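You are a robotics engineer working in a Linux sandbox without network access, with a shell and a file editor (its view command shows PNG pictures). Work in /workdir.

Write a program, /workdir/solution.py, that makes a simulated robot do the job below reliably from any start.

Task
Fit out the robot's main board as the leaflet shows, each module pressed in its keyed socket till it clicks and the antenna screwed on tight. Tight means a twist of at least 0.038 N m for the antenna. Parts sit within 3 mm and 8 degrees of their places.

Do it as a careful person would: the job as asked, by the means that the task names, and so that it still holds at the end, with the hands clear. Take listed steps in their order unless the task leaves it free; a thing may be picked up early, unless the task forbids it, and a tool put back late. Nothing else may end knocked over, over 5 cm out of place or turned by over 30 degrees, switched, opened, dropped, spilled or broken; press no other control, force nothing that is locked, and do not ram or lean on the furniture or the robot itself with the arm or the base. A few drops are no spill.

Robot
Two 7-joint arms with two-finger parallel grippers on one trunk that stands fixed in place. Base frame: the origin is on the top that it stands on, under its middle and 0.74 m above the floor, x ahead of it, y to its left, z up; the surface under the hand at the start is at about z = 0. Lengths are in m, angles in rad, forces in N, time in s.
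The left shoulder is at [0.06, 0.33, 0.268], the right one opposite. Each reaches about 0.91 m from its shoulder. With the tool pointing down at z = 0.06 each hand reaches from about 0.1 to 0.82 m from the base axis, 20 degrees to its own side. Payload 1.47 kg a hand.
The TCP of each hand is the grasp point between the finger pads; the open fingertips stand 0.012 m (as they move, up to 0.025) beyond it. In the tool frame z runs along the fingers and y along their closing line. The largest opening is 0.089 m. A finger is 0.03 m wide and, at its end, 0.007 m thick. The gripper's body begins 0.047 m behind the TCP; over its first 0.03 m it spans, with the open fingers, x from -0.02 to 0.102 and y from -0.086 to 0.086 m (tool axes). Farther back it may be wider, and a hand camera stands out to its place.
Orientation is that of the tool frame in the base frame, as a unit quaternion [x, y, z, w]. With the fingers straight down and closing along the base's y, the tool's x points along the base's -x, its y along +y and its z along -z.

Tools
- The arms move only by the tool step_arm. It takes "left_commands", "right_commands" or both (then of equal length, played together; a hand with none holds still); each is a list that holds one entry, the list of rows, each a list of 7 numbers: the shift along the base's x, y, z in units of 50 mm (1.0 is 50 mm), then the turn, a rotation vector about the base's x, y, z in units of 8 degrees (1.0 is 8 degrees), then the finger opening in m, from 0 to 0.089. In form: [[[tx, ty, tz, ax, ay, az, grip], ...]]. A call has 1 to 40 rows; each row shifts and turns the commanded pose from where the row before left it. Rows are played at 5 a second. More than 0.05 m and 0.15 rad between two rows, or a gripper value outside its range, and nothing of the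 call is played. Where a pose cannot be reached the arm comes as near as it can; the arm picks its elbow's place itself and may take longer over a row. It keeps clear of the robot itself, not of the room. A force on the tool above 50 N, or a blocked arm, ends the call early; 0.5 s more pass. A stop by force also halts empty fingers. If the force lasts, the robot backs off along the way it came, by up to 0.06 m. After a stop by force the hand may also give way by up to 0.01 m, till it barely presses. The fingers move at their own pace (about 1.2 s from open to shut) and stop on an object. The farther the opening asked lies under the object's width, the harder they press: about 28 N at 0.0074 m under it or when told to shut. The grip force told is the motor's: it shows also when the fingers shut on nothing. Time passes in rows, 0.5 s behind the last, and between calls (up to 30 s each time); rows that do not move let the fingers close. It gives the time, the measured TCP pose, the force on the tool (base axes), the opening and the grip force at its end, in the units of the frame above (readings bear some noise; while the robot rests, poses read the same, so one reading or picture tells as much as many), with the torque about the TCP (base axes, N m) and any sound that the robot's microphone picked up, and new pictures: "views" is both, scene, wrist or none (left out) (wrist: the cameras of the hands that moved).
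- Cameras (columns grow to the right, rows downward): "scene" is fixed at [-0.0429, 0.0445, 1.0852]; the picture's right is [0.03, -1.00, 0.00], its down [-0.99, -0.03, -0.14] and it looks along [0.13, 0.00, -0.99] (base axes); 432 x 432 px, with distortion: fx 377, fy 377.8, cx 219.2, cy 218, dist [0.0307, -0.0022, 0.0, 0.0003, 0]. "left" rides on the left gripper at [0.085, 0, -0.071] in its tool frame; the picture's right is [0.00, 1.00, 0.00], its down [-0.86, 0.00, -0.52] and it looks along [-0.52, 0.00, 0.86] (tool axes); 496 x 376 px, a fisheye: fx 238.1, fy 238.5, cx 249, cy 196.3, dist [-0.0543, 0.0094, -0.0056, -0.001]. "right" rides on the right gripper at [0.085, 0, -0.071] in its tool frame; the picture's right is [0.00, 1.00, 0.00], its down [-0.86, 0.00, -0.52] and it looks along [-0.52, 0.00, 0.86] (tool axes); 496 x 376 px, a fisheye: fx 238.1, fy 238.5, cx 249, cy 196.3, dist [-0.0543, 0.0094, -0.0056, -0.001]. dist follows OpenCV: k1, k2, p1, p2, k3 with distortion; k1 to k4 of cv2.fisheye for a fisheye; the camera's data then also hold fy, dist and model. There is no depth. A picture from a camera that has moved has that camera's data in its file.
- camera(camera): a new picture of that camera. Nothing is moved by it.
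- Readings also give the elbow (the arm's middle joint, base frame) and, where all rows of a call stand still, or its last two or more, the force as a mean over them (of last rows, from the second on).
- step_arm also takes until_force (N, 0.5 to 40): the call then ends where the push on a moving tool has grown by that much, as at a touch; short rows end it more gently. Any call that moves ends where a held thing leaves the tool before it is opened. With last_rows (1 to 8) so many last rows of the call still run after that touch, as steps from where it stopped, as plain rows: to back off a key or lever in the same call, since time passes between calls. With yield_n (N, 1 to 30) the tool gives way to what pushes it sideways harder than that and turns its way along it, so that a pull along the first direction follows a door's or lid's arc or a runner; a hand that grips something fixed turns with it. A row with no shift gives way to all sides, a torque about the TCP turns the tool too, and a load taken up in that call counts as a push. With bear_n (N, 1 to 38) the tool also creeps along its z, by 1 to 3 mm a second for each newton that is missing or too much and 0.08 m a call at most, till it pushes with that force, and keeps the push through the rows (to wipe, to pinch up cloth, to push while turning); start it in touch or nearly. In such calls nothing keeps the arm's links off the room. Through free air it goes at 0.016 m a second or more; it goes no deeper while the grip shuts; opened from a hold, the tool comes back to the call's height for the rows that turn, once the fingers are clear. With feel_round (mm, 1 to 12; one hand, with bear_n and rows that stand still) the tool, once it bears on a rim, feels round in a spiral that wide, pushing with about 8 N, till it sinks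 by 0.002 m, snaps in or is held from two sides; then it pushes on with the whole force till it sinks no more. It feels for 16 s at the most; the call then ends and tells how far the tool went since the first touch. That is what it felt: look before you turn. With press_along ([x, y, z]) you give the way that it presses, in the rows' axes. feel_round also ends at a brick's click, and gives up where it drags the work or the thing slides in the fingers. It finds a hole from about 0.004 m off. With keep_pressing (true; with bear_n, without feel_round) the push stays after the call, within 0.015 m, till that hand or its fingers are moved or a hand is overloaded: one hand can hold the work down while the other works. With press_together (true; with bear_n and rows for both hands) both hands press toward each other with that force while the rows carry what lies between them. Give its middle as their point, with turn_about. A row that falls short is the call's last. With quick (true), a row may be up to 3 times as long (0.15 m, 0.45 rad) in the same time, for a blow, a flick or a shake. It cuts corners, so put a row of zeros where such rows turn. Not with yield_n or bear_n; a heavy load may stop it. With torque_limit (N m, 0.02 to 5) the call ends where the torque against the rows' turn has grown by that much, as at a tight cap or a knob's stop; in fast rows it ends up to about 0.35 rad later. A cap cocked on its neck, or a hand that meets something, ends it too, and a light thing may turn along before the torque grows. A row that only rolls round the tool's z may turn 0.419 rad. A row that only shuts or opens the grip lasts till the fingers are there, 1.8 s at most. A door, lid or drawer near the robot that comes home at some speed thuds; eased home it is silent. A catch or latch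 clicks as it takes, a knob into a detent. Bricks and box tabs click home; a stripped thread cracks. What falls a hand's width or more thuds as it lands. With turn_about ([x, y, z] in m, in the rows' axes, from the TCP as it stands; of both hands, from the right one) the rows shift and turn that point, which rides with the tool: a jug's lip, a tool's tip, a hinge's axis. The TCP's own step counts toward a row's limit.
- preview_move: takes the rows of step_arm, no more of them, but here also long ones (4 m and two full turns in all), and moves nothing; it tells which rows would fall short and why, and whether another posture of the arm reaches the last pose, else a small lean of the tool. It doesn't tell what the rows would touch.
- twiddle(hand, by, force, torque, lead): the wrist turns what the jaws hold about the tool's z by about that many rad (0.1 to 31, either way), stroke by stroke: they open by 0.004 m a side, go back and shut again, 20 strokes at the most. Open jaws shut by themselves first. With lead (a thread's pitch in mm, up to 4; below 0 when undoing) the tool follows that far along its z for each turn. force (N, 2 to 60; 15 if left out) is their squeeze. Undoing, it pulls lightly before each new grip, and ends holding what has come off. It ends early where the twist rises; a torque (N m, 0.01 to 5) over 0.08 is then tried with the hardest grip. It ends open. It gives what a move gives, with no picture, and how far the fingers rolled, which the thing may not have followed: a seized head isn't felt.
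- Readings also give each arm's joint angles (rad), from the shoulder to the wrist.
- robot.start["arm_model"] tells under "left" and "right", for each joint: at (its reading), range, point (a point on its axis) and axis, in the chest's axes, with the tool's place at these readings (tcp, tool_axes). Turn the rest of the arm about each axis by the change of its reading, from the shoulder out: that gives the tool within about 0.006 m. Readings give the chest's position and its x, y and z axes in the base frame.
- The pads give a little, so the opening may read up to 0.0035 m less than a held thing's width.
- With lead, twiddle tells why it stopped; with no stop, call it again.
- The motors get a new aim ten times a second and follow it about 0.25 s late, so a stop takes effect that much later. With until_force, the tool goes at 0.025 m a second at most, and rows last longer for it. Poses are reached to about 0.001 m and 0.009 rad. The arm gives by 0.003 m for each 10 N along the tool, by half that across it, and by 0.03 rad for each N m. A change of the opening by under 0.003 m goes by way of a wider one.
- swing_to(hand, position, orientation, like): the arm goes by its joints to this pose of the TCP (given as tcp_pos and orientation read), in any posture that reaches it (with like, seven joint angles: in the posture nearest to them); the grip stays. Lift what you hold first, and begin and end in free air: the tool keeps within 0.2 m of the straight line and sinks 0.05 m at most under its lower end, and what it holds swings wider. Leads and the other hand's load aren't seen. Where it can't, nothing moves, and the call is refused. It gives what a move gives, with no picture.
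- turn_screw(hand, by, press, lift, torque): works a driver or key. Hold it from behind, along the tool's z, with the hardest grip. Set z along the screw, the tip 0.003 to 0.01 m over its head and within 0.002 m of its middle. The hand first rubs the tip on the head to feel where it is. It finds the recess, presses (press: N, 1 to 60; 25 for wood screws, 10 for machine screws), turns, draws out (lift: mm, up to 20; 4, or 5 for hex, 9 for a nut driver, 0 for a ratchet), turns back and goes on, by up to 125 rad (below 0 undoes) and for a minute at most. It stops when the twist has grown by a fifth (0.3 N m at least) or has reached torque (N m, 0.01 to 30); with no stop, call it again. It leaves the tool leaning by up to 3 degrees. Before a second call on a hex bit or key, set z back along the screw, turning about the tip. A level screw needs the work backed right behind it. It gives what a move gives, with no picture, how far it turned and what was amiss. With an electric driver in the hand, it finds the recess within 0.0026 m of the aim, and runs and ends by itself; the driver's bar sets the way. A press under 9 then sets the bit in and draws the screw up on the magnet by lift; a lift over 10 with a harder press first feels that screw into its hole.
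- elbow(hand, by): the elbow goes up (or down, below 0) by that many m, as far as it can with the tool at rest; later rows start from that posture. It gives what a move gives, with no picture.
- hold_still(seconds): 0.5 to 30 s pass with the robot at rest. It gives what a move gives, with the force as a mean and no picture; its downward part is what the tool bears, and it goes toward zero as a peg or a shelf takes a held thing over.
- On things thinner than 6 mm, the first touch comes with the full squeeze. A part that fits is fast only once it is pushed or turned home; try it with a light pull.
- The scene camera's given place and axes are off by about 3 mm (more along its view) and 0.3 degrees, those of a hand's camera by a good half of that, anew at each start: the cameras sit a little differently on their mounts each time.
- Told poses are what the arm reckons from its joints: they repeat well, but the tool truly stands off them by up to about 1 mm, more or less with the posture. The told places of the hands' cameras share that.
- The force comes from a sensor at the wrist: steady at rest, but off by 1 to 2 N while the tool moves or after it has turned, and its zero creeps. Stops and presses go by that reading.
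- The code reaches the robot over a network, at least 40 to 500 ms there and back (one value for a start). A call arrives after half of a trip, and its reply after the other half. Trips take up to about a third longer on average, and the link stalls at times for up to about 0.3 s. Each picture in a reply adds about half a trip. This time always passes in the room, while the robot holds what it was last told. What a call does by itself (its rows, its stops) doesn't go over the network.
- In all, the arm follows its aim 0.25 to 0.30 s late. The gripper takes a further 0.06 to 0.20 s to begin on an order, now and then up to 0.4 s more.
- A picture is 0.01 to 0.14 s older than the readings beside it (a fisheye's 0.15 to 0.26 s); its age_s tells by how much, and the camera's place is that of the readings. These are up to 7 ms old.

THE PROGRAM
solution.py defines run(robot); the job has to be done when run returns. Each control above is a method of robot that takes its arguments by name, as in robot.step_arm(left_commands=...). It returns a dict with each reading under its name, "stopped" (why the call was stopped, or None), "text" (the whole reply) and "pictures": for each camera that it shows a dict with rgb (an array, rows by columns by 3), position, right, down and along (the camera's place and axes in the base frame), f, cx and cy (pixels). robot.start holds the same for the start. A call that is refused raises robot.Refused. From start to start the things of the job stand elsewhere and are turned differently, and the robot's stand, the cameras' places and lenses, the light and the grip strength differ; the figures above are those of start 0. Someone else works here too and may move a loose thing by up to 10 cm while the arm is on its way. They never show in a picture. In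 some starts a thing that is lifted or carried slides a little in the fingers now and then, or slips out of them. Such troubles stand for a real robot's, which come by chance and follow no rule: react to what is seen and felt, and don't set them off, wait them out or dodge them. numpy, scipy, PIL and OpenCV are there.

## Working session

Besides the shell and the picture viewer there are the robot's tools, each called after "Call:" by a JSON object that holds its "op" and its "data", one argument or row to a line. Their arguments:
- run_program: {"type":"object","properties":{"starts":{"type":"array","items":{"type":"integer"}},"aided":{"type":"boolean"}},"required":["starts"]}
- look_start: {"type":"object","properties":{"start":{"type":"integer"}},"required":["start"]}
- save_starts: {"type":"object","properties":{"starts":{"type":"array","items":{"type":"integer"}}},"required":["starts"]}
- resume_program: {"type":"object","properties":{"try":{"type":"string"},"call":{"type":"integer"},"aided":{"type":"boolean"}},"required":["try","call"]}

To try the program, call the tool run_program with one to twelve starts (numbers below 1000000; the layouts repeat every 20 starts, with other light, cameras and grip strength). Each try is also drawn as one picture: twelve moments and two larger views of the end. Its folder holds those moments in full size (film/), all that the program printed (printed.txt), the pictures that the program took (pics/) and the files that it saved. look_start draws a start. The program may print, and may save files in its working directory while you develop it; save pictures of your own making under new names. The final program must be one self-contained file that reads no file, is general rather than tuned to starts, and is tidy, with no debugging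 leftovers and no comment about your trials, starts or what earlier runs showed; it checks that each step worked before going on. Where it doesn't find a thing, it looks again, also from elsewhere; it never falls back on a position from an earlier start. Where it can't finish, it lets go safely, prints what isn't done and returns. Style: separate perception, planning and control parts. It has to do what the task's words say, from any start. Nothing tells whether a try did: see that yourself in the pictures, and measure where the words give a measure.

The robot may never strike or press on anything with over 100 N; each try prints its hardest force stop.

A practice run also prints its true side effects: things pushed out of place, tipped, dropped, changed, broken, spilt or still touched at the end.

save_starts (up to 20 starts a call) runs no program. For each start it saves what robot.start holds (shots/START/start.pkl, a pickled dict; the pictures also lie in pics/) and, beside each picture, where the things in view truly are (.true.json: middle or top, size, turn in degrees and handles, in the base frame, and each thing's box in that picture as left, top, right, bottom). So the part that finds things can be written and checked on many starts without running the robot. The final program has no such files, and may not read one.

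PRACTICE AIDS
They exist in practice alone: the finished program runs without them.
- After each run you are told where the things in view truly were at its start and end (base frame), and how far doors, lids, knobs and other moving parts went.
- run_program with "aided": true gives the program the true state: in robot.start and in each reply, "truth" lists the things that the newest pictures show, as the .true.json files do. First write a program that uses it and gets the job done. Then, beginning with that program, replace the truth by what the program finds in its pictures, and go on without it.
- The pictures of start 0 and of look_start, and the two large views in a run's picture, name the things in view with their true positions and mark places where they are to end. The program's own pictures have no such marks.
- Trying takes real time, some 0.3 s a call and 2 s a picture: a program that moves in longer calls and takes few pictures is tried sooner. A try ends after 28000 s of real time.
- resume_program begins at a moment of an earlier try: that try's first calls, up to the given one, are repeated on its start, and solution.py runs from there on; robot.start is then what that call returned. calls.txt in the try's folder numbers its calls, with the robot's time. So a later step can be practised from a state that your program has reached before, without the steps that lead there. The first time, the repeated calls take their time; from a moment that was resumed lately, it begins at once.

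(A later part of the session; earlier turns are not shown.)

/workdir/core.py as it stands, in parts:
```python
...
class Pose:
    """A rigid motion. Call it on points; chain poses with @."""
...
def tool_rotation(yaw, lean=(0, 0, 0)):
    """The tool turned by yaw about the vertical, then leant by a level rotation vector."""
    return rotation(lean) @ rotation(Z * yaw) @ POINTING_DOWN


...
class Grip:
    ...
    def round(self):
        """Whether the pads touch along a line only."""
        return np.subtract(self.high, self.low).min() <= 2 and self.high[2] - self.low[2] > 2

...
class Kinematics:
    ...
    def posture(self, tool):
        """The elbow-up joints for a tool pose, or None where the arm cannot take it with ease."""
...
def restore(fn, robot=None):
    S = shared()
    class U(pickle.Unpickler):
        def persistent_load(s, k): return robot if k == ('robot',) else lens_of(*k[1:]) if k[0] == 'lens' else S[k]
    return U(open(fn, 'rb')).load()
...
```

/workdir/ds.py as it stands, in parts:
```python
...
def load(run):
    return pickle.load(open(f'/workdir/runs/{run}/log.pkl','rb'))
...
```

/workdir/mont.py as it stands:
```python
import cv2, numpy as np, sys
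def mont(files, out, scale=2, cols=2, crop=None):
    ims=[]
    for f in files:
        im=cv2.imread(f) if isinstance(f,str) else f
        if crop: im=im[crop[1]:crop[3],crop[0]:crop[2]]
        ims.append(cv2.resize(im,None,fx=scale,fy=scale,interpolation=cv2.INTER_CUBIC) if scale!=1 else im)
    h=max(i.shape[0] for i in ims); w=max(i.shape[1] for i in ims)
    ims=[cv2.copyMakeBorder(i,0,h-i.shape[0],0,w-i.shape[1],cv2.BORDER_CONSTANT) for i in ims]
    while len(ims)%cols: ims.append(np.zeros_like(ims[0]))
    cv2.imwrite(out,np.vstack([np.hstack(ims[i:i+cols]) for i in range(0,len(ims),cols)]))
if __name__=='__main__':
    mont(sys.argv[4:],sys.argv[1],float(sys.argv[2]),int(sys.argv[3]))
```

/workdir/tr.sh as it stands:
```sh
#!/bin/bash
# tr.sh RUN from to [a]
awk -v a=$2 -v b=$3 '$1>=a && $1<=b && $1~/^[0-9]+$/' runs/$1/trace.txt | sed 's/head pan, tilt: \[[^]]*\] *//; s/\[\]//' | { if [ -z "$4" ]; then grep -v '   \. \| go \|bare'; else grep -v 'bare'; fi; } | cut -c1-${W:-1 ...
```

View /workdir/v/a.png

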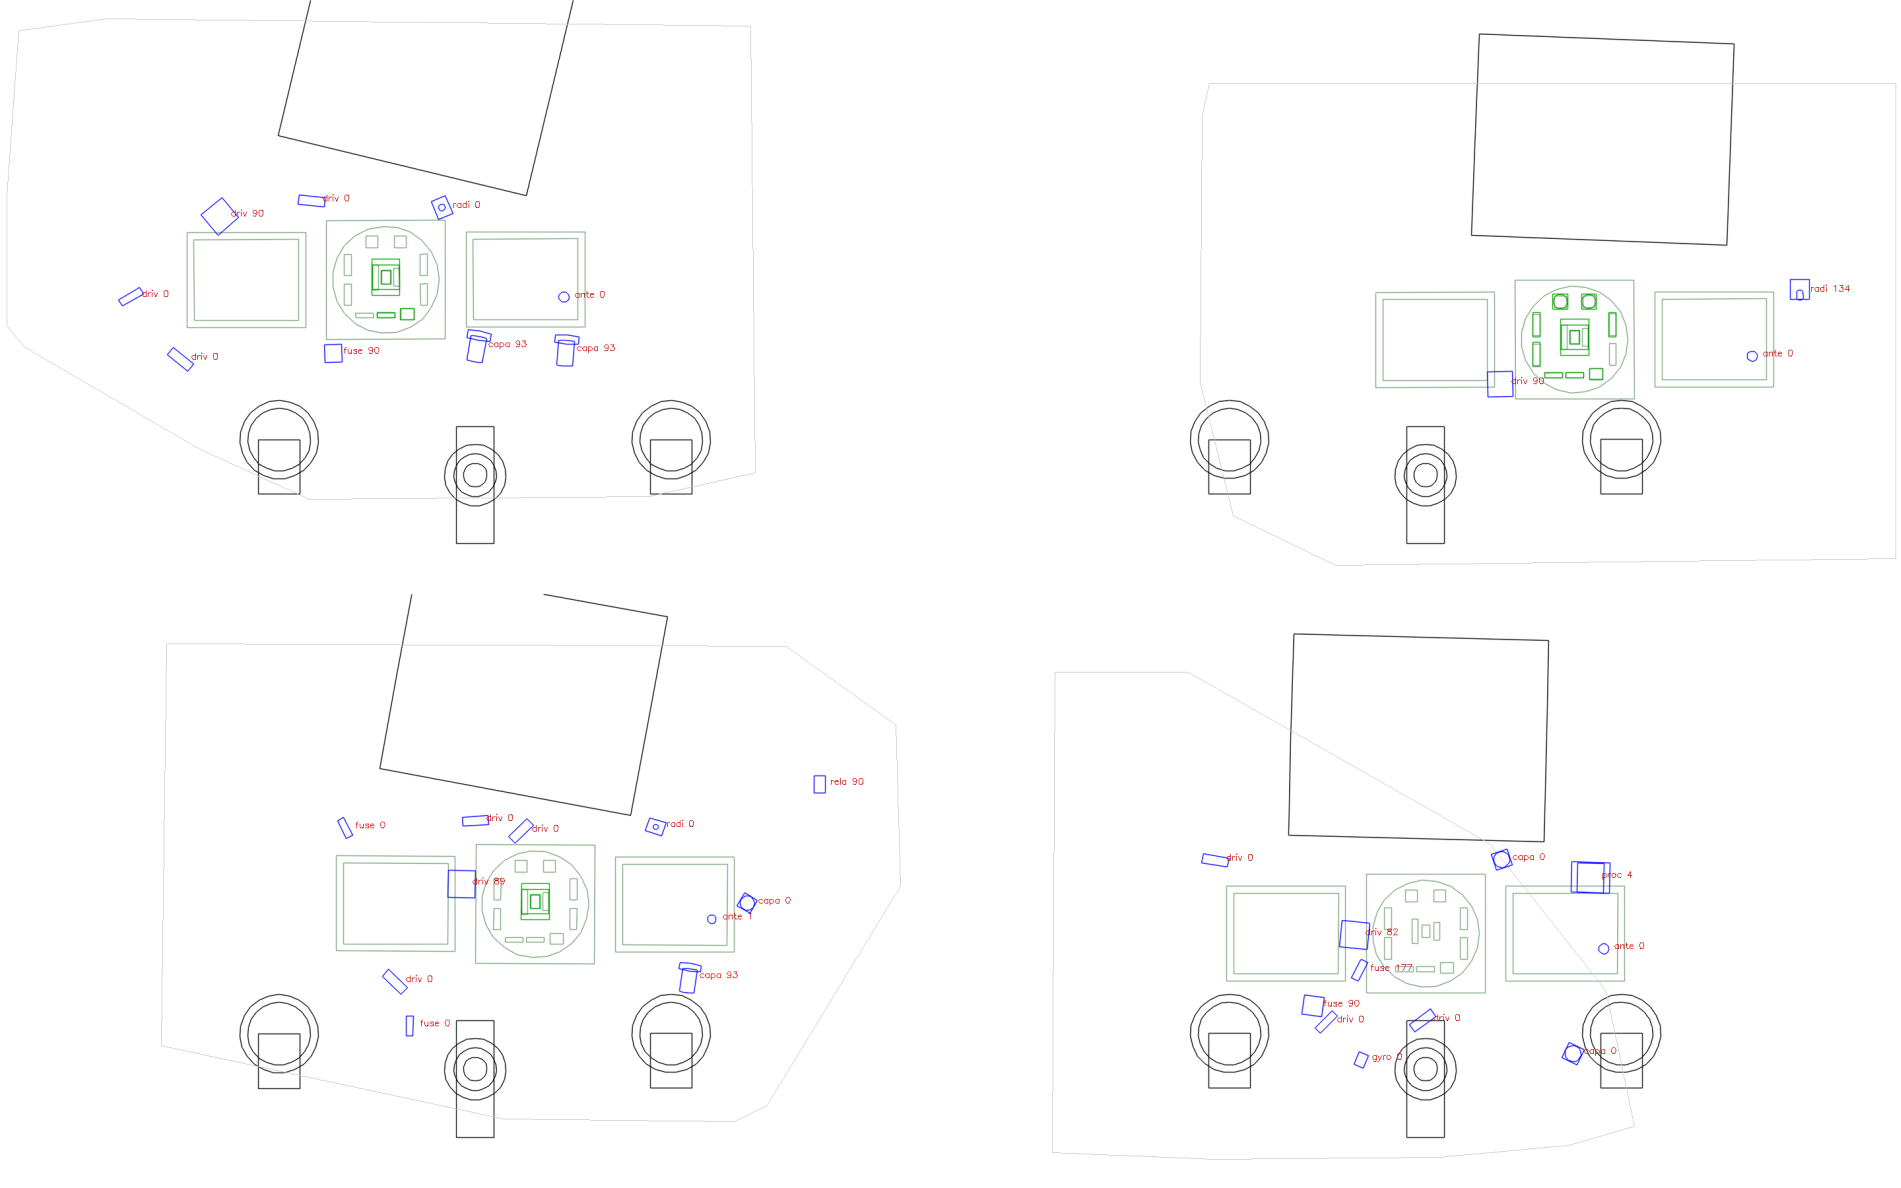

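```bash
cd /workdir; grep -h ' go ' runs/036_*/trace.txt runs/033_*/trace.txt | awk '{t=$NF; b=int(t/0.3); h[b]++} END{for(i=0;i<12;i++) printf "%.1f:%d ", i*0.3, h[i]; print ""}'; grep -h 'swing_to' runs/036_*/trace.txt | awk '{print $3}' | sort | uniq -c; grep -h ' go .*None' runs/036_*/trace.txt | wc -l; python3 - <<'E'
from core import *
job,_,T=restore('runs/036_start2/ck_0175.pkl'); k=job.world.arms[1]; print(k.range.T); print(k.posture(Pose(tool_rotation(k.outward+math.pi),k.parking_place)))
E
W=150 ./tr.sh 036_start2 0 200 | grep -v ' spot ' | head -70
```

```text
0.0:758 0.3:560 0.6:200 0.9:113 1.2:51 1.5:33 1.8:14 2.1:38 2.4:4 2.7:1 3.0:11 3.3:12 
    191 .
      7 REFUSED
41
[[-3.0543 -2.0246 -3.0543 -0.0524 -3.0543 -1.6581 -3.0543]
 [ 3.0543  2.0595  3.0543  3.1591  3.0543  3.1067  3.0543]]
[-1.1347 -0.2004  0.      1.9619 -0.      1.3801 -0.0001]
   0    0.0 ROUND gyro module real 1 cpu 1
  20   37.1 bench 1.88 75049
  20   37.1 leaflet 1.75 219690
  20   37.1 ROUND gyro module real 55 cpu 6
 140  395.4 survey [relay radio module] 
 140  395.4 ROUND gyro module real 622 cpu 124
 148  425.2 examine gyro module q 5.1 lead 1165 [False False] at 0.016 0.108 0.007 tilt 0 TRUE-EST(0.1 0.0 0.9 tilt 0 yaw -0.6)
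 148  425.2 PICK gyro module left moves 1 axis 0 tilt 15 opening 0.03 tcp [0.0144 0.1086 0.0359]
 154  429.8 PICK gyro module left moves 1 axis 0 tilt 15 opening 0.03 tcp [0.0144 0.1086 0.0359]
 156  429.8 PICK gyro module left moves 1 axis 0 tilt 30 opening 0.03 tcp [0.014  0.1088 0.0363]
 161  429.8 PICK gyro module left moves 1 axis 0 tilt 30 opening 0.03 tcp [0.014  0.1088 0.0363]
 170  451.9 examine driver card q 3.9 lead 5446 [False False] at 0.079 0.166 0.021 tilt 0 TRUE-EST(2.3 -0.3 0.5 tilt 0 yaw 0.3)
 170  451.9 PICK driver card left moves 2 axis 0 tilt 20 opening 0.0252 tcp [0.0874 0.157  0.0499]
 172  456.2 sight driver card False (mm 0.4 0.5 -0.1 deg 0.0 0.0 0.4) at 0.079 0.167 0.020 tilt 0 TRUE-EST(1.9 -0.8 0.6 tilt 0 yaw -0.0)
 173  459.6 sight driver card False (mm -0.3 0.1 0.3 deg -0.0 -0.0 -0.1) at 0.079 0.167 0.021 tilt 0 TRUE-EST(2.1 -0.9 0.3 tilt 0 yaw 0.0)
 175  463.2 held firm 7575 slid 7495 area 2008 (mm -0.1 0.1 0.1 deg 0.0 -0.0 -0.0) (mm -0.3 0.1 0.4 deg 0.0 0.0 -0.0)
 175  463.2 sight_held driver card q 3.6 at 0.079 0.167 0.049 tilt 0 TRUE-EST(1.8 -1.1 -0.2 tilt 0 yaw -0.2)
 175  463.2 ROUND gyro module real 722 cpu 136
 175  463.2 DROP driver card seat None tilt 20 part tilt 0 [ 0.3803  0.48   -0.    ]
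 177  470.6 held firm 4376 slid 7076 area 2004 (mm 0.0 0.2 0.1 deg 0.1 -0.0 0.0) (mm -0.0 0.0 7.7 deg 0.0 0.0 0.0)
 177  470.6 sight_held driver card q 3.5 at 0.380 0.480 0.042 tilt 0 TRUE-EST(0.6 2.1 -0.1 tilt 6 yaw 0.0)
 177  470.6 SETBACK the driver card has slid in the fingers
 177  470.6 ROUND gyro module real 737 cpu 137
 177  470.6 DROP driver card seat None tilt 20 part tilt 0 [ 0.3803  0.48   -0.    ]
 179  472.4 held firm 7094 slid 6719 area 1909 (mm -0.0 -0.0 -0.0 deg 0.0 0.0 -0.0) (mm -0.0 -0.0 2.7 deg 0.0 0.0 0.0)
 179  472.4 sight_held driver card q 3.5 at 0.379 0.480 0.042 tilt 0 TRUE-EST(0.7 1.9 0.1 tilt 6 yaw 0.0)
 180  475.4 put down at height 1.6 F [0.0, -0.4, 0.3] T [0.07, -0.01, 0.0]
 182  478.5 after release at 0.380 0.480 0.021 tilt 0 TRUE-EST(1.0 5.0 0.2 tilt 0 yaw 0.0)
 182  478.5 ROUND gyro module real 750 cpu 137
 189  488.3 examine driver card q 4.4 lead 11567 [False False] at 0.382 0.485 0.021 tilt 0 TRUE-EST(-0.6 0.2 -0.3 tilt 0 yaw 0.2)
 189  488.3 ROUND gyro module real 764 cpu 138
 189  488.3 PICK gyro module left moves 1 axis 0 tilt 15 opening 0.03 tcp [0.0144 0.1086 0.0359]
 192  505.3 sight gyro module False (mm -0.3 0.0 0.0 deg 0.0 -0.0 -0.0) at 0.016 0.108 0.007 tilt 0 TRUE-EST(0.4 -0.0 0.9 tilt 0 yaw -0.5)
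 193  508.3 sight gyro module False (mm 0.0 -0.0 -0.0 deg -0.0 0.0 -0.0) at 0.016 0.108 0.007 tilt 0 TRUE-EST(0.4 0.0 0.9 tilt 0 yaw -0.5)
 195  511.8 held firm 7391 slid 7259 area 1308 (mm -0.0 -0.1 0.0 deg -0.0 -0.0 -0.0) (mm -0.2 -0.1 0.4 deg -0.0 -0.0 -0.0)
 195  511.8 sight_held gyro module q 5.2 at 0.015 0.108 0.027 tilt 0 TRUE-EST(0.3 0.4 1.0 tilt 0 yaw -0.5)
 195  511.8 ROUND gyro module real 796 cpu 139
 195  511.8 DROP gyro module seat 0 tilt 15 part tilt 0 [ 0.2322 -0.0004  0.0279]
 200  524.7 held firm 6103 slid 6129 area 1301 (mm 0.0 0.1 -0.0 deg 0.0 -0.0 0.0) (mm -0.1 0.1 0.3 deg 0.0 -0.0 0.0)
 200  524.7 sight_held gyro module q 4.4 at 0.233 -0.001 0.056 tilt 0 TRUE-EST(1.5 0.2 0.6 tilt 0 yaw 0.1)
 200  524.7 bench (mm 0.9 0.1 -0.3 deg -0.0 -0.0 -0.0)
```

```bash
cd /workdir; W=170 ./tr.sh 036_start2 20 140 | cut -c1-150 | awk 'NR%1==0' | head -60; grep -A14 'survey' runs/036_start2/trace.txt | tail -14 | cut -c1-130; python3 - <<'E'
import json
for t in json.load(open('shots/2/pics/000_scene.true.json')) if False else []: print(t)
E
ls shots/2 shots/2/pics; tail -12 runs/036_start2/printed.txt
```

```text
  20   37.1 bench 1.88 75049
  20   37.1 leaflet 1.75 219690
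  20   37.1 ROUND gyro module real 55 cpu 6
  33   59.4    spot [0.108 0.176] 4.66 [('fus', 3698, 4.3) ('dri', 851, 0.6) ('rad', 1329, 1.6)]
  33   59.4    spot [0.228 0.116] 4.11 [('gyr', 2189, 2.4) ('dri', 9084, 3.0) ('rad', 4624, 3.0)]
  33   59.4    spot [0.352 0.364] 4.05 [('gyr', 1455, 2.0) ('dri', 4328, 3.4) ('rad', 2465, 2.3)]
  33   59.4    spot [0.16  0.108] 3.97 [('fus', 2756, 3.4) ('dri', -1377, -0.8) ('rad', 992, 1.0)]
  33   59.4    spot [ 0.304 -0.276] 3.13 [('pro', 10528, 2.7)]
  33   59.4    spot [0.14  0.036] 3.06 [('gyr', 34, 0.1) ('dri', 111, 0.1) ('rad', -1141, -1.0)]
  33   59.4    spot [0.136 0.008] 3.04 [('gyr', 313, 0.5) ('dri', 1060, 0.9) ('rad', -1093, -0.9)]
  33   59.4    spot [ 0.14  -0.028] 3.01 [('gyr', 158, 0.2) ('dri', 1112, 0.9) ('rad', -10, -0.0)]
  33   59.4    spot [-0.06   0.484] 1.55 
  33   59.4    spot [-0.092  0.496] 1.55 
  33   59.4    spot [-0.064  0.524] 1.54 
  33   59.4    spot [-0.036  0.512] 1.53 
  33   59.4    spot [ 0.36  -0.104] 1.52 [('gyr', -4496, -4.5) ('dri', -2940, -1.4) ('rad', -2704, -1.6)]
  33   59.4    spot [0.156 0.328] 1.15 [('gyr', -1706, -3.0) ('dri', -5206, -2.9) ('rad', -3370, -3.9)]
  33   59.4    spot [ 0.284 -0.052] 1.15 [('gyr', -1590, -3.1) ('dri', -6021, -3.3) ('rad', -3436, -3.0)]
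  33   59.4    spot [0.308 0.008] 1.11 [('dri', -4055, -4.7) ('rad', -2523, -3.0)]
  33   59.4    spot [0.032 0.484] 0.99 [('dri', -1373, -2.2)]
  33   59.4    spot [0.056 0.476] 0.96 [('dri', -1887, -2.6)]
  33   59.4    spot [ 0.22  -0.084] 0.9 [('dri', -7954, -3.5) ('rad', -4367, -3.6)]
  33   59.4    spot [0.388 0.408] 0.89 [('gyr', -2480, -4.9) ('dri', -9880, -5.7) ('rad', -4264, -5.3)]
  33   59.4    spot [0.312 0.296] 0.89 [('gyr', -2627, -3.6) ('dri', -8652, -3.2) ('rad', -4885, -3.5)]
  33   59.4    spot [0.312 0.316] 0.89 [('gyr', -2819, -3.9) ('dri', -9664, -3.7) ('rad', -5061, -3.7)]
  33   59.4    spot [0.228 0.332] 0.87 [('gyr', -1906, -3.1) ('dri', -5098, -2.4) ('rad', -4334, -3.9)]
  33   59.4    spot [0.204 0.332] 0.85 [('gyr', -1940, -3.0) ('dri', -6783, -3.5) ('rad', -3296, -3.0)]
  33   59.4    spot [0.288 0.1  ] 0.84 [('gyr', -3065, -3.9) ('dri', -7436, -4.4) ('rad', -6045, -4.5)]
  33   59.4    spot [0.316 0.1  ] 0.83 [('gyr', -3221, -4.0) ('dri', -13838, -4.6) ('rad', -6184, -4.4)]
  33   59.4    spot [0.14  0.036] 3.06 [('gyr', 34, 0.1) ('dri', 111, 0.1) ('rad', -1141, -1.0)]
  33   59.4    spot [0.136 0.008] 3.04 [('gyr', 313, 0.5) ('dri', 1060, 0.9) ('rad', -1093, -0.9)]
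  33   59.4    spot [ 0.14  -0.028] 3.01 [('gyr', 158, 0.2) ('dri', 1112, 0.9) ('rad', -10, -0.0)]
  33   59.4    spot [-0.06   0.484] 1.55 
  33   59.4    spot [-0.092  0.496] 1.55 
  33   59.4    spot [-0.064  0.524] 1.54 
  33   59.4    spot [-0.036  0.512] 1.53 
  33   59.4    spot [ 0.36  -0.104] 1.52 [('gyr', -4496, -4.5) ('dri', -2940, -1.4) ('rad', -2704, -1.6)]
  33   59.4    spot [0.08  0.204] 1.43 [('gyr', -324, -0.7) ('dri', 931, 1.0) ('rad', -5, -0.0)]
  33   59.4    spot [0.08  0.184] 1.34 [('gyr', -205, -0.5) ('dri', 1950, 1.5) ('rad', 212, 0.3)]
  33   59.4    spot [0.156 0.328] 1.15 [('gyr', -1706, -3.0) ('dri', -5206, -2.9) ('rad', -3370, -3.9)]
  33   59.4    spot [ 0.284 -0.052] 1.15 [('gyr', -1590, -3.1) ('dri', -6021, -3.3) ('rad', -3436, -3.0)]
  33   59.4    spot [0.308 0.008] 1 [('dri', -4055, -4.7) ('rad', -2523, -3.0)]
  33   59.4    spot [0.032 0.484] 0.99 [('dri', -1373, -2.2)]
  33   59.4    spot [0.056 0.476] 0.96 [('dri', -1887, -2.6)]
  33   59.4    spot [0.152 0.136] 0.93 [('gyr', -1443, -2.9) ('dri', -3477, -4.2) ('rad', -2841, -3.8)]
  33   59.4    spot [ 0.22  -0.084] 0.9 [('dri', -7954, -3.5) ('rad', -4367, -3.6)]
  33   59.4    spot [0.312 0.296] 0.89 [('gyr', -2627, -3.6) ('dri', -8652, -3.2) ('rad', -4885, -3.5)]
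  33   59.4    spot [0.312 0.316] 0.89 [('gyr', -2819, -3.9) ('dri', -9664, -3.7) ('rad', -5061, -3.7)]
  33   59.4    spot [0.228 0.332] 0.87 [('gyr', -1906, -3.1) ('dri', -5098, -2.4) ('rad', -4334, -3.9)]
  33   59.4    spot [0.204 0.332] 0.85 [('gyr', -1940, -3.0) ('dri', -6783, -3.5) ('rad', -3296, -3.0)]
  33   59.4    spot [0.288 0.1  ] 0.84 [('gyr', -3065, -3.9) ('dri', -7436, -4.4) ('rad', -6045, -4.5)]
  33   59.4    spot [0.316 0.1  ] 0.83 [('gyr', -3221, -4.0) ('dri', -13838, -4.6) ('rad', -6184, -4.4)]
  33   59.4    spot [0.14 0.2 ] 0.81 [('dri', -3717, -2.4)]
  33   59.4    spot [0.312 0.204] 0.8 [('gyr', -2064, -3.5) ('dri', -8092, -3.5) ('rad', -3500, -3.5)]
  40  100.0    spot [ 0.14 -0.04] 2.76 [('gyr', 291, 0.1) ('dri', -2002, -0.4) ('rad', -2024, -0.5)]
  40  100.0    spot [0.14  0.008] 2.69 [('gyr', 658, 0.2) ('dri', -7161, -0.9) ('rad', -2132, -0.5)]
  40  100.0    spot [0.14  0.036] 2.68 [('gyr', 352, 0.1) ('dri', -8526, -1.2) ('rad', -3967, -0.8)]
  40  100.0    spot [ 0.204 -0.024] 2.51 [('dri', -25655, -2.1) ('rad', -16317, -3.2)]
  40  100.0    spot [0.264 0.336] 2.13 
  40  100.0    spot [0.224 0.336] 2.03 
     antenna at 0.203 -0.300 0.038 tilt 0 TRUE-EST(-0.6 1.0 -0.4 tilt 0 yaw -0.1) 
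     fuse at 0.107 0.189 0.005 tilt 90 TRUE-EST(2.4 0.6 -1.0 tilt 90 yaw 0.3) 
     driver card at 0.226 0.119 0.011 tilt 82 TRUE-EST(2.3 0.6 -0.2 tilt 83 yaw 1.0) 
     driver card at 0.351 0.354 0.021 tilt 0 TRUE-EST(0.6 1.2 -0.1 tilt 0 yaw -0.4) 
     fuse at 0.167 0.111 0.014 tilt 177 TRUE-EST(1.4 0.9 -0.2 tilt 180 yaw 66.8) 
     processor board at 0.322 -0.278 0.015 tilt 4 TRUE-EST(1.7 0.8 -0.4 tilt 6 yaw -0.1) 
     driver card at 0.078 0.171 0.020 tilt 0 TRUE-EST(2.9 -5.4 0.9 tilt 0 yaw 1.2) 
     driver card at 0.082 0.005 0.022 tilt 0 TRUE-EST(1.9 -0.3 -0.8 tilt 0 yaw 0.8) 
     gyro module at 0.015 0.108 0.009 tilt 0 TRUE-EST(1.1 -0.5 -1.1 tilt 0 yaw -1.3) 
     capacitor at 0.353 -0.128 0.024 tilt 0 TRUE-EST(1.1 -0.0 -0.5 tilt 0 yaw -1.3) 
     capacitor at 0.026 -0.248 0.023 tilt 0 TRUE-EST(-0.2 0.0 0.1 tilt 0 yaw 0.5)
 140  395.4 ROUND gyro module real 622 cpu 124
 142  404.0    . step_arm r 13  [127.6 135.2  72. ] w 0.0888 PIC 
 142  404.0 go right [0.1283 0.1357 0.0719] legs [2 5 2] twist 0.31
shots/2:
pics
start.pkl

shots/2/pics:
000_left.json
000_left.png
000_left.true.json
000_right.json
000_right.png
000_right.true.json
000_scene.json
000_scene.png
000_scene.true.json
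Setback: the left arm was stopped on its way (stopped in row 2 (left hand): the arm was blocked (hand on something outside); the commanded pose is now the measured one).
Setback: the left arm was stopped on its way (stopped in row 3 (left hand): the arm was blocked (hand on something outside); the commanded pose is now the measured one).
Setback: the left arm was stopped on its way (stopped in row 3 (left hand): the arm was blocked (hand on something outside); the commanded pose is now the measured one).
Setback: the left arm was stopped on its way (stopped in row 2 (left hand): the force on the tool passed its limit at 50 N (the readings are from after the stop); the commanded pose is now the measured one).
Setback: the left arm was stopped on its way (stopped in row 2 (left hand): the arm was blocked (hand on something outside); the commanded pose is now the measured one).
Setback: the left arm was stopped on its way (stopped in row 2 (left hand): the arm was blocked (hand on something outside); the commanded pose is now the measured one).
Setback: the left arm was stopped on its way (stopped in row 2 (left hand): the arm was blocked (hand on something outside); the commanded pose is now the measured one).
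Setback: the left arm was stopped on its way (stopped in row 2 (left hand): the arm was blocked (hand on something outside); the commanded pose is now the measured one).
Setback: the left arm was stopped on its way (stopped in row 2 (left hand): the arm was blocked (hand on something outside); the commanded pose is now the measured one).
Giving up: too many tries at the same step.
Not done: 1 x fuse, 2 x capacitor, 4 x driver card, 1 x radio module, 1 x antenna, tightening the antenna.
sim 1138 real 1750 cpu 205 calls 478
```

```bash
cd /workdir; python3 - <<'E'
from core import *
import glob
job,_,T=restore(sorted(glob.glob('runs/036_start2/ck_*'))[-1])
for k,t in T.items():
    if t['name'] in('relay','radio module'): print(t['name'],np.round(t['centre'],3),t['tilt'])
E
W=140 ./tr.sh 036_start2 200 480 | grep -E 'ROUND|SETBACK|PICK|DROP' | awk '{k=$3 $4 $5; if(k!=p) print; p=k}' | grep -v ROUND | head -50; grep -c . runs/036_start2/calls.txt; grep ' spot ' runs/036_start2/trace.txt | awk '{print $1,$2}' | uniq -c | tr '\n' ';'
```

```text
relay [ 0.173 -0.406  0.014] 0
radio module [ 0.218 -0.413  0.013] 0
relay [ 0.173 -0.407  0.038] 0
relay [ 0.17  -0.035  0.067] 0
relay [ 0.172 -0.036  0.041] 1
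 211  545.7 PICK processor board left moves 1 axis 0 tilt 6 opening 0.06 tcp [ 0.3247 -0.2776  0.0359]
 216  561.0 DROP processor board seat 0 tilt 0 part tilt 0 [ 0.2322 -0.0004  0.0279]
 218  564.4 SETBACK the processor board has slipped out of the fingers
 319  773.0 PICK processor board right moves 3 axis 1 tilt 35 opening 0.074 tcp [ 0.3639 -0.32    0.0274]
 325  794.4 DROP processor board seat None tilt 60 part tilt 85 [ 0.46   -0.413   0.0214]
 334  819.7 PICK processor board right moves 2 axis 1 tilt 40 opening 0.074 tcp [ 0.4595 -0.3838  0.0427]
 339  833.6 DROP processor board seat None tilt 45 part tilt 0 [ 0.46 -0.42 -0.  ]
 348  854.8 PICK processor board right moves 1 axis 0 tilt 0 opening 0.06 tcp [ 0.46   -0.4192  0.0326]
 353  870.9 DROP processor board seat 0 tilt 0 part tilt 0 [ 0.2322 -0.0004  0.0279]
 364  901.4 PICK relay right moves 1 axis 0 tilt 25 opening 0.036 tcp [ 0.1796 -0.4086  0.0404]
 370  915.9 DROP relay seat 0 tilt 25 part tilt 0 [ 0.1701 -0.0363  0.0279]
 383  943.3 PICK fuse right moves 2 axis 1 tilt 30 opening 0.022 tcp [0.1844 0.1044 0.0398]
 388  955.4 DROP fuse seat None tilt 60 part tilt 90 [ 0.527  -0.4322  0.0145]
 397  978.6 PICK fuse right moves 1 axis 1 tilt 60 opening 0.022 tcp [ 0.5072 -0.3994  0.0284]
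 407  997.8 DROP fuse seat 0 tilt 30 part tilt 0 [ 0.1682 -0.0003  0.0279]
 420 1035.8 PICK fuse right moves 4 axis 0 tilt 15 opening 0.043 tcp [0.1152 0.1892 0.0297]
 425 1045.7 DROP fuse seat None tilt 15 part tilt 90 [ 0.4    -0.3859  0.004 ]
 434 1063.5 PICK fuse left moves 3 axis 0 tilt 55 opening 0.043 tcp [ 0.3998 -0.382   0.0285]
 442 1085.2 DROP fuse seat None tilt 35 part tilt 180 [0.48   0.44   0.0281]
 456 1112.7 PICK fuse left moves 2 axis 1 tilt 45 opening 0.022 tcp [0.5008 0.4382 0.0328]
 458 1117.4 SETBACK the left arm was stopped on its way (stopped in row 13 (left hand): the arm was blocked (hand on something outside); the
 458 1117.4 PICK fuse left moves 2 axis 1 tilt 45 opening 0.022 tcp [0.5008 0.4382 0.0328]
 460 1119.7 SETBACK the left arm was stopped on its way (stopped in row 2 (left hand): the arm was blocked (hand on something outside); the 
 460 1119.7 PICK fuse left moves 2 axis 1 tilt 45 opening 0.022 tcp [0.5008 0.4382 0.0328]
 462 1122.2 SETBACK the left arm was stopped on its way (stopped in row 3 (left hand): the arm was blocked (hand on something outside); the 
 462 1122.2 PICK fuse left moves 2 axis 1 tilt 45 opening 0.022 tcp [0.5008 0.4382 0.0328]
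 464 1124.9 SETBACK the left arm was stopped on its way (stopped in row 3 (left hand): the arm was blocked (hand on something outside); the 
 464 1124.9 PICK fuse left moves 2 axis 1 tilt 45 opening 0.022 tcp [0.5008 0.4382 0.0328]
 466 1126.5 SETBACK the left arm was stopped on its way (stopped in row 2 (left hand): the force on the tool passed its limit at 50 N (the r
 466 1126.5 PICK fuse left moves 2 axis 1 tilt 45 opening 0.022 tcp [0.5008 0.4382 0.0328]
 468 1128.0 SETBACK the left arm was stopped on its way (stopped in row 2 (left hand): the arm was blocked (hand on something outside); the 
 468 1128.0 PICK fuse left moves 2 axis 1 tilt 45 opening 0.022 tcp [0.5008 0.4382 0.0328]
 470 1129.4 SETBACK the left arm was stopped on its way (stopped in row 2 (left hand): the arm was blocked (hand on something outside); the 
 470 1129.4 PICK fuse left moves 2 axis 1 tilt 45 opening 0.022 tcp [0.5008 0.4382 0.0328]
 472 1131.0 SETBACK the left arm was stopped on its way (stopped in row 2 (left hand): the arm was blocked (hand on something outside); the 
 472 1131.0 PICK fuse left moves 2 axis 1 tilt 45 opening 0.022 tcp [0.5008 0.4382 0.0328]
 474 1132.4 SETBACK the left arm was stopped on its way (stopped in row 2 (left hand): the arm was blocked (hand on something outside); the 
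 474 1132.4 PICK fuse left moves 2 axis 1 tilt 45 opening 0.022 tcp [0.5008 0.4382 0.0328]
 476 1133.9 SETBACK the left arm was stopped on its way (stopped in row 2 (left hand): the arm was blocked (hand on something outside); the 
478
     51 33 59.4;     29 40 100.0;     28 46 121.4;     29 52 144.0;     28 65 190.5;     28 71 202.4;     51 105 262.4;     10 115 323.1;     30 121 337.5;     28 127 352.6;     27 133 375.2;     28 140 395.4;     54 224 574.3;     29 230 590.5;     30 236 606.2;     29 242 620.7;     28 248 636.2;     29 254 651.4;      3 314 759.9;
```

Call:
{"op": "look_start", "data": {
  "start": 2
}}

```text
time_s: 0.0
left_tcp_pos: [0.3699, 0.1264, 0.3297]
left_orientation: [0.001, 1.0, 0.0, -0.001]
left_ft_force: [0.0, 0.0, 0.0]
left_torque: [0.0, 0.0, 0.0]
left_gripper_width: 0.0888
left_grip_force: 0.2
left_joint angles: [0.998, -0.393, -0.339, 2.112, -0.129, 1.403, -2.438]
left_elbow: [0.039, 0.395, 0.5581]
right_tcp_pos: [0.5496, -0.3302, 0.2162]
right_orientation: [0.0, 1.0, 0.0, 0.001]
right_ft_force: [0.0, 0.0, 0.0]
right_torque: [0.0, 0.0, 0.0]
right_gripper_width: 0.0888
right_grip_force: 0.0
right_joint angles: [-1.843, -0.398, 1.695, 1.967, 0.435, 1.159, 2.82]
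right_elbow: [0.1421, -0.229, 0.5359]
chest position: [0.0001, -0.0, 0.2679]
chest axes: [[1.0, 0.0, 0.0], [0.0, 1.0, 0.0], [0.0, 0.0, 1.0]]
pictures: runs/037_start2/pics/000_scene.png, runs/037_start2/pics/000_right.png, runs/037_start2/pics/000_left.png
```

View /workdir/runs/037_start2/pics/000_scene.png

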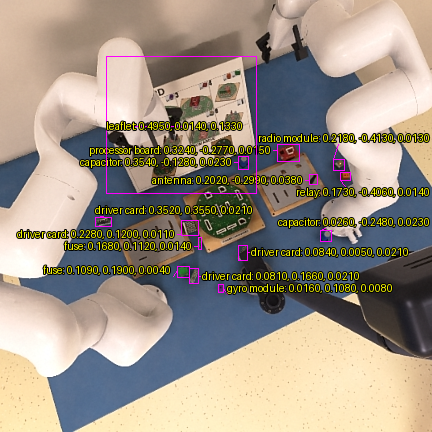

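```bash
cd /workdir; cat pic.py; cat src/28_colours.py | cut -c1-160 | head -50; sed -n 1,153p src/30_camera.py
```

```text
"""python3 pic.py RUN call call ... : montage of the pictures taken at those calls (crop around the fingers with c)"""
import sys,re,glob
from mont import mont
run='runs/'+sys.argv[1]; args=sys.argv[2:]; crop=None; scale=1; cols=3
if args[0]=='c': crop=(148,150,348,310); scale=2; cols=4; args=args[1:]
calls=[int(l.split()[0]) for l in open(run+'/trace.txt') if ' PIC' in l and '  . ' in l]
files=sorted([f for f in glob.glob(run+'/pics/*.png') if not f.split('/')[-1].startswith('000') and 'scene' not in f],key=lambda f:int(f.split('/')[-1].split('_')[0]))
files=files[len(files)-len(calls):] if len(files)>len(calls) else files
pick=[files[min(range(len(calls)),key=lambda i:abs(calls[i]-int(a)))] for a in args]
print(pick); mont(pick,'v/a.png',scale,min(cols,len(pick)),crop)
# A face may lie in shadow or mirror a lamp: how often, the share of light left, the glare added.
# Unknown things are told apart best by their usual colours; known ones are followed in any light.
USUAL_LIGHT = ((0.9, 1.0, 0), (0.08, 0.6, 0), (0.02, 0.35, 0))
ANY_LIGHT = ((0.55, 1.0, 0), (0.17, 0.6, 0), (0.16, 0.33, 0), (0.06, 0.8, 22), (0.045, 0.6, 50), (0.015, 0.7, 90))
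MATT = (MAT, FOAM, PAPER)

# How each colour looks once the picture is balanced on the mat: a mixture of bell curves, each
# given as its share, its middle (red, green, blue) and its spread in lightness, red and blue tint.
MAT_RGB = np.array([60.0, 77.0, 95.0])
LAMP_RGB = np.array([1.0, 0.9, 0.78])
PALETTE = {
    MAT: [(0.64, (59, 75, 93), (0.20, 0.042, 0.035)), (0.35, (59, 75, 93), (0.20, 0.042, 0.035)),
          (0.02, (45, 51, 59), (0.37, 0.061, 0.046))],
    WOOD: [(0.48, (128, 88, 49), (0.29, 0.047, 0.049)), (0.42, (145, 105, 64), (0.27, 0.043, 0.061)),
           (0.09, (97, 81, 63), (0.53, 0.076, 0.110))],
    FOAM: [(0.88, (128, 115, 102), (0.22, 0.035, 0.034)), (0.06, (59, 44, 30), (0.40, 0.064, 0.092)),
           (0.06, (64, 54, 45), (0.37, 0.044, 0.046))],
    BOARD: [(0.42, (37, 54, 28), (0.24, 0.091, 0.071)), (0.34, (53, 62, 38), (0.29, 0.097, 0.078)),
            (0.14, (29, 53, 23), (0.23, 0.103, 0.074)), (0.11, (121, 121, 97), (0.40, 0.069, 0.083))],
    PAPER: [(0.76, (189, 166, 143), (0.21, 0.037, 0.034)), (0.16, (66, 60, 38), (0.42, 0.246, 0.100)),
            (0.07, (111, 93, 71), (0.27, 0.090, 0.066))],
    WHITE: [(0.83, (142, 126, 107), (0.38, 0.043, 0.045)), (0.12, (70, 57, 44), (0.32, 0.094, 0.062)),
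            (0.05, (75, 71, 68), (0.34, 0.050, 0.065))],
    BLACK: [(0.62, (25, 21, 17), (0.35, 0.068, 0.087)), (0.23, (14, 14, 14), (0.35, 0.091, 0.122)),
            (0.15, (11, 14, 9), (0.33, 0.299, 0.144))],
    GREEN: [(0.29, (34, 54, 31), (0.39, 0.194, 0.196)), (0.26, (32, 67, 30), (0.27, 0.128, 0.097)),
            (0.26, (7, 41, 19), (0.22, 0.158, 0.119)), (0.19, (9, 36, 21), (0.23, 0.134, 0.098))],
    LIME: [(0.31, (37, 115, 40), (0.18, 0.108, 0.061)), (0.27, (45, 111, 44), (0.19, 0.086, 0.072)),
           (0.25, (16, 63, 26), (0.30, 0.133, 0.157)), (0.18, (35, 76, 43), (0.46, 0.167, 0.210))],
    ORANGE: [(0.55, (160, 62, 17), (0.26, 0.047, 0.122)), (0.26, (121, 50, 21), (0.42, 0.054, 0.108)),
             (0.19, (134, 65, 39), (0.42, 0.069, 0.147))],
    PURPLE: [(0.50, (81, 41, 88), (0.21, 0.057, 0.063)), (0.37, (77, 33, 87), (0.22, 0.050, 0.063)),
             (0.13, (90, 54, 94), (0.27, 0.072, 0.086))],
    RED: [(0.71, (119, 32, 28), (0.26, 0.135, 0.053)), (0.18, (136, 54, 28), (0.26, 0.173, 0.135)),
          (0.10, (131, 57, 51), (0.24, 0.161, 0.071))],
    BLUE: [(0.40, (24, 37, 72), (0.34, 0.091, 0.062)), (0.35, (17, 35, 78), (0.27, 0.078, 0.058)),
           (0.26, (39, 48, 82), (0.34, 0.071, 0.085))],
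    METAL: [(0.72, (111, 97, 77), (0.26, 0.041, 0.052)), (0.18, (136, 128, 113), (0.52, 0.046, 0.059)),
            (0.10, (38, 44, 45), (0.22, 0.065, 0.061))],
    FINS: [(0.63, (79, 71, 60), (0.49, 0.052, 0.065)), (0.29, (37, 40, 40), (0.47, 0.074, 0.079)),
           (0.08, (30, 24, 16), (0.50, 0.063, 0.077))],
    GOLD: [(0.76, (151, 96, 24), (0.28, 0.056, 0.145)), (0.24, (181, 131, 53), (0.29, 0.068, 0.183))],
    LABEL: [(0.85, (124, 109, 91), (0.26, 0.039, 0.041)), (0.15, (96, 81, 63), (0.22, 0.039, 0.053))],
    PRINT: [(0.57, (131, 54, 18), (0.32, 0.066, 0.135)), (0.43, (136, 65, 33), (0.25, 0.068, 0.086))],
    FINGER: [(0.89, (26, 23, 20), (0.23, 0.049, 0.060)), (0.11, (19, 19, 19), (0.24, 0.058, 0.060))],
}
# ======================================================================================
# Perception: pictures and colours
# ======================================================================================

FIELD_OF_VIEW = 1.09
TINT_LOW, TINT_STEP, TINT_COUNT = np.array([2.3, -1.3, -1.5]), np.array([0.11, 0.036, 0.036]), (31, 82, 76)
STRAY_SHARE = 0.04


def tints(rgb):
    """Colours as lightness, red tint and blue tint: shade changes little but the first."""
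    logs = np.log(np.asarray(rgb, np.float32) + 10)
    return logs @ np.array([[1 / 3, 1, 0], [1 / 3, -1, -1], [1 / 3, 0, 1]], np.float32)


@functools.lru_cache(maxsize=None)
def colour_odds(light=USUAL_LIGHT):
    """By tint cell and colour: the log odds for that colour against any colour."""
    steps = [low + step * np.arange(count) for low, step, count in zip(TINT_LOW, TINT_STEP, TINT_COUNT)]
    density = np.zeros((*TINT_COUNT, UNKNOWN))
    for colour, mixture in PALETTE.items():
        lightings = [lighting for lighting in light if colour not in MATT or not lighting[2]]
        for (share, rgb, spread), (chance, shade, glare) in itertools.product(mixture, lightings):
            lit = shade * np.array(rgb) + glare * LAMP_RGB
            bells = [np.exp(-((values - middle) / width) ** 2 / 2) / width
                     for values, middle, width in zip(steps, tints(lit), np.multiply(spread, 1 + 0.4 * (1 - shade)))]
            density[..., colour] += share * chance * np.einsum('i,j,k->ijk', *bells)
    density = density.reshape(-1, UNKNOWN)
    odds = density / (density.mean(axis=1, keepdims=True) + 0.02)
    return np.c_[np.log(STRAY_SHARE + (1 - STRAY_SHARE) * odds), np.zeros(len(odds))].astype(np.float32)


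def balanced(rgb):
    """The picture with light and colour cast evened out, so that the mat has its usual blue."""
    rgb = cv2.GaussianBlur(rgb.astype(np.float32), (0, 0), 0.6)
    some = rgb[::3, ::3].reshape(-1, 3)
    _, red, blue = tints(some).T
    mat = (red < -0.08) & (red > -0.45) & (blue > 0.06) & (blue < 0.38)
    return rgb * (MAT_RGB / np.median(some[mat], axis=0)).astype(np.float32) if mat.mean() > 0.02 else rgb


class Lens:
    """A fisheye lens: the ray of each pixel, and the pixel of each ray."""

    def __init__(self, size, focal, centre, distortion):
        self.size, self.focal, self.centre, self.distortion = size, focal, centre, distortion
        angles = np.linspace(0.001, 1.4, 400)
        bent = angles * np.polyval((*distortion[::-1], 1), angles ** 2)
        self.stretch = np.polyfit(np.cos(angles), bent / np.sin(angles), 5).tolist()
        rows, columns = np.indices(size)
        right, down = (columns - centre[0]) / focal[0], (rows - centre[1]) / focal[1]
        aside = np.hypot(right, down) + 1e-9
        angle = np.interp(aside, bent, angles)
        self.rays = np.stack([right / aside * np.sin(angle), down / aside * np.sin(angle), np.cos(angle)], axis=-1)
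        self.blind = angle > FIELD_OF_VIEW

    def project(self, x, y, z):
        """Column, row and distance of points in the camera's frame."""
        distance = np.sqrt(x * x + y * y + z * z)
        cosine, scale = np.maximum(z / distance, 0.17), self.stretch[0]
        for term in self.stretch[1:]:
            scale = scale * cosine + term
        scale = np.where(z > 0, scale / distance, 1e4)
        return x * scale * self.focal[0] + self.centre[0], y * scale * self.focal[1] + self.centre[1], distance


lens_of = functools.lru_cache(maxsize=None)(Lens)


class View:
    """A hand camera's picture, with where it was taken from."""

    def __init__(self, picture, opening, mount_error=np.zeros(3)):
        u, _, vt = np.linalg.svd(np.array([picture['right'], picture['down'], picture['along']], float).T)
        told = Pose(u @ vt, picture['position'])
        self.tool = told @ CAMERA_MOUNT.inverse
        self.camera = told.shifted(self.tool.R @ mount_error)
        self.opening = opening
        self.raw = picture['rgb']
        self.lens = lens_of(self.raw.shape[:2], (float(picture['f']), float(picture['fy'])),
                            (float(picture['cx']), float(picture['cy'])), tuple(picture['dist']))

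    def rgb(self):
        return balanced(self.raw)

    def cells(self):
        """Each pixel's row in the table of colour odds."""
        steps = np.rint((tints(self.rgb) - TINT_LOW) / TINT_STEP).astype(int)
        return np.ravel_multi_index(np.moveaxis(steps, -1, 0), TINT_COUNT, mode='clip').astype(np.int32)

    @property
    def hand(self):
        return [(shape, self.tool) for shape in finger_shapes(round(self.opening, 4))]

    def project(self, points):
        return self.lens.project(*np.moveaxis((points - self.camera.p) @ self.camera.R, -1, 0))


def render(camera, rays, things):
    """The depth and colour that rays in the camera's frame meet among (shape, pose) pairs."""
    depth, colour = np.full(len(rays), 10.0), np.full(len(rays), UNKNOWN)
    for shape, pose in things:
        local = pose.inverse @ camera
        near = rays_near(np.zeros(3), rays, local.inverse(shape.middle), shape.reach)
        if len(near):
            found, seen, _ = shape.cast(local.p, rays[near] @ local.R.T)
            first = found < depth[near]
            depth[near[first]], colour[near[first]] = found[first], seen[first]
    return depth, colour


class Sighting:
    """The part of a view around some spot, and what would be seen there with nothing on the spot."""

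    def __init__(self, view, things, spot=None, reach=0.0, light=USUAL_LIGHT):
        self.view, self.shift, self.odds = view, np.zeros(3), colour_odds(light)
        height, width = view.lens.size
        self.left, self.top, right, bottom = 0, 0, width, height
        if spot is not None and norm(spot - view.camera.p) > 1.3 * reach:
            columns, rows, _ = view.project(spot + reach * OUTLOOKS)
            self.left, right = np.clip([columns.min(), columns.max() + 2], (0, 2), (width - 2, width)).astype(int)
            self.top, bottom = np.clip([rows.min(), rows.max() + 2], (0, 2), (height - 2, height)).astype(int)
        window = np.s_[self.top:bottom, self.left:right]
        self.rays, self.cells = view.lens.rays[window], view.cells[window]
        depth, colour = render(view.camera, self.rays.reshape(-1, 3), things)
        self.depth, self.colour = depth.reshape(self.cells.shape).astype(np.float32), colour.reshape(self.cells.shape)
        self.depth[view.lens.blind[window]] = self.depth[[0, -1]] = self.depth[:, [0, -1]] = 0
        padded, (height, width) = np.pad(self.colour, 2, mode='edge'), self.cells.shape
        self.expected = np.max([self.odds[self.cells, padded[row:row + height, column:column + width]]
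                                for row, column in ((2, 2), (0, 2), (4, 2), (2, 0), (2, 4))], axis=0)

    @property
    def camera(self):
        return self.view.camera.shifted(-self.shift)

    def pixels(self, columns, rows):
        """Flat indices into the window; points outside of it land on its blind rim."""
        height, width = self.cells.shape
        return (np.clip(rows + (0.5 - self.top), 0, height - 1).astype(np.int32) * width
                + np.clip(columns + (0.5 - self.left), 0, width - 1).astype(np.int32))

    def gain(self, pixels, colours):
        """How much better these colours explain these pixels than what was expected there."""
        return self.odds.take(self.cells.take(pixels) * (UNKNOWN + 1) + colours) - self.expected.take(pixels)

    def cover(self, shape, pose):
        """The pixels in which the shape would show, and its colour in each."""
        local = pose.inverse @ self.camera
        depth, colour, _ = shape.cast(local.p, self.rays.reshape(-1, 3) @ local.R.T)
        pixels = np.flatnonzero(depth < self.depth.ravel() + MM)
        return pixels, colour[pixels]
```

```bash
cd /workdir; W=130 ./tr.sh 036_start2 0 33 a | grep -v ' spot \|step_arm' | head -40;  W=130 ./tr.sh 036_start2 72 105 a | grep -v ' spot \|step_arm' | head -50; python3 pic.py 036_start2 22 24 26 28 30 33
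```

```text
   0    0.0 ROUND gyro module real 1 cpu 1
   4    9.1 go left [0.2376 0.7106 0.33  ] legs [17] twist 1.33
   5   11.6    . swing_to l   [238.5 711.  329.6] w 0.0888  
  10   17.9    . swing_to r   [ 236.5 -710.6  329.9] w 0.0888  
  12   22.1 go right [ 0.3918 -0.1276  0.349 ] legs [14] twist 1.15
  13   24.6    . swing_to r   [ 392.3 -126.2  349.1] w 0.0888  
  15   26.8 go right [ 0.35   -0.0575  0.3241] legs [4] twist 0.13
  17   31.2 go right [ 0.2376 -0.7106  0.33  ] legs [15] twist 1.21
  18   33.5    . swing_to r   [ 236.5 -711.8  330.4] w 0.0888  
  20   37.1 go left [0.3918 0.2724 0.349 ] legs [11] twist 0.76
  20   37.1 bench 1.88 75049
  20   37.1 leaflet 1.75 219690
  20   37.1 ROUND gyro module real 55 cpu 6
  21   43.4    . swing_to l   [392.4 272.9 347.8] w 0.0888  
  23   45.8 go left [0.3798 0.4234 0.1889] legs [5] twist 0.23
  25   48.6 go left [0.4222 0.1921 0.189 ] legs [6] twist 0.07
  27   51.9 go left [0.1643 0.0441 0.1778] legs [8] twist 0.40
  29   54.5 go left [ 0.1646 -0.1212  0.1888] legs [4] twist 0.56
  31   57.3 go left [ 0.4175 -0.0994  0.1856] legs [6] twist 0.33
  33   59.4 go left [ 0.3868 -0.1827  0.152 ] legs [3] twist 0.34
  73  206.9 go left [-0.1219  0.4858  0.1122] legs [3] twist 0.96
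  74  209.0    . swing_to l   [-121.6  486.2  111.7] w 0.0888  
  76  213.3 go left [0.2283 0.5177 0.1311] legs [15] twist 0.59
  78  216.2 go left [0.4521 0.4608 0.1569] legs [7] twist 1.17
  79  218.6    . swing_to l   [452.4 460.9 156.1] w 0.0888  
  81  220.8 go left [0.4356 0.3059 0.1458] legs [4] twist 0.17
  83  223.1 go left [0.3125 0.2196 0.1599] legs [4] twist 0.22
  85  226.0 go left [0.1239 0.153  0.1214] legs [7] twist 0.42
  87  228.2 go left [0.1499 0.0627 0.0946] legs [3] twist 0.54
  89  232.4 go left [ 0.4196 -0.0004  0.1639] legs [9] twist 0.51
  91  234.9 go left [ 0.4195 -0.2204  0.1639] legs [5] twist 0.52
  93  237.0 go left [ 0.3123 -0.2204  0.16  ] legs [3] twist 0.69
  95  241.0 go left [ 0.1498 -0.1573  0.0946] legs [7 1 2] twist 0.92
  96  243.2    . swing_to l   [ 150.5 -157.6   94.4] w 0.0888  
  98  250.9 go left [0.2376 0.7106 0.33  ] legs [2 5 23] twist 1.60
  99  253.6    . swing_to l   [237.7 713.  329.3] w 0.0888  
 101  256.4 go right [ 0.0878 -0.5427  0.1124] legs [7] twist 0.04
 103  260.1 go right [ 0.3341 -0.4355  0.1503] legs [10] twist 0.24
 105  262.4 go right [ 0.434  -0.417   0.1464] legs [3] twist 0.38
['runs/036_start2/pics/029_left.png', 'runs/036_start2/pics/029_left.png', 'runs/036_start2/pics/031_left.png', 'runs/036_start2/pics/034_left.png', 'runs/036_start2/pics/036_left.png', 'runs/036_start2/pics/041_left.png']
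```

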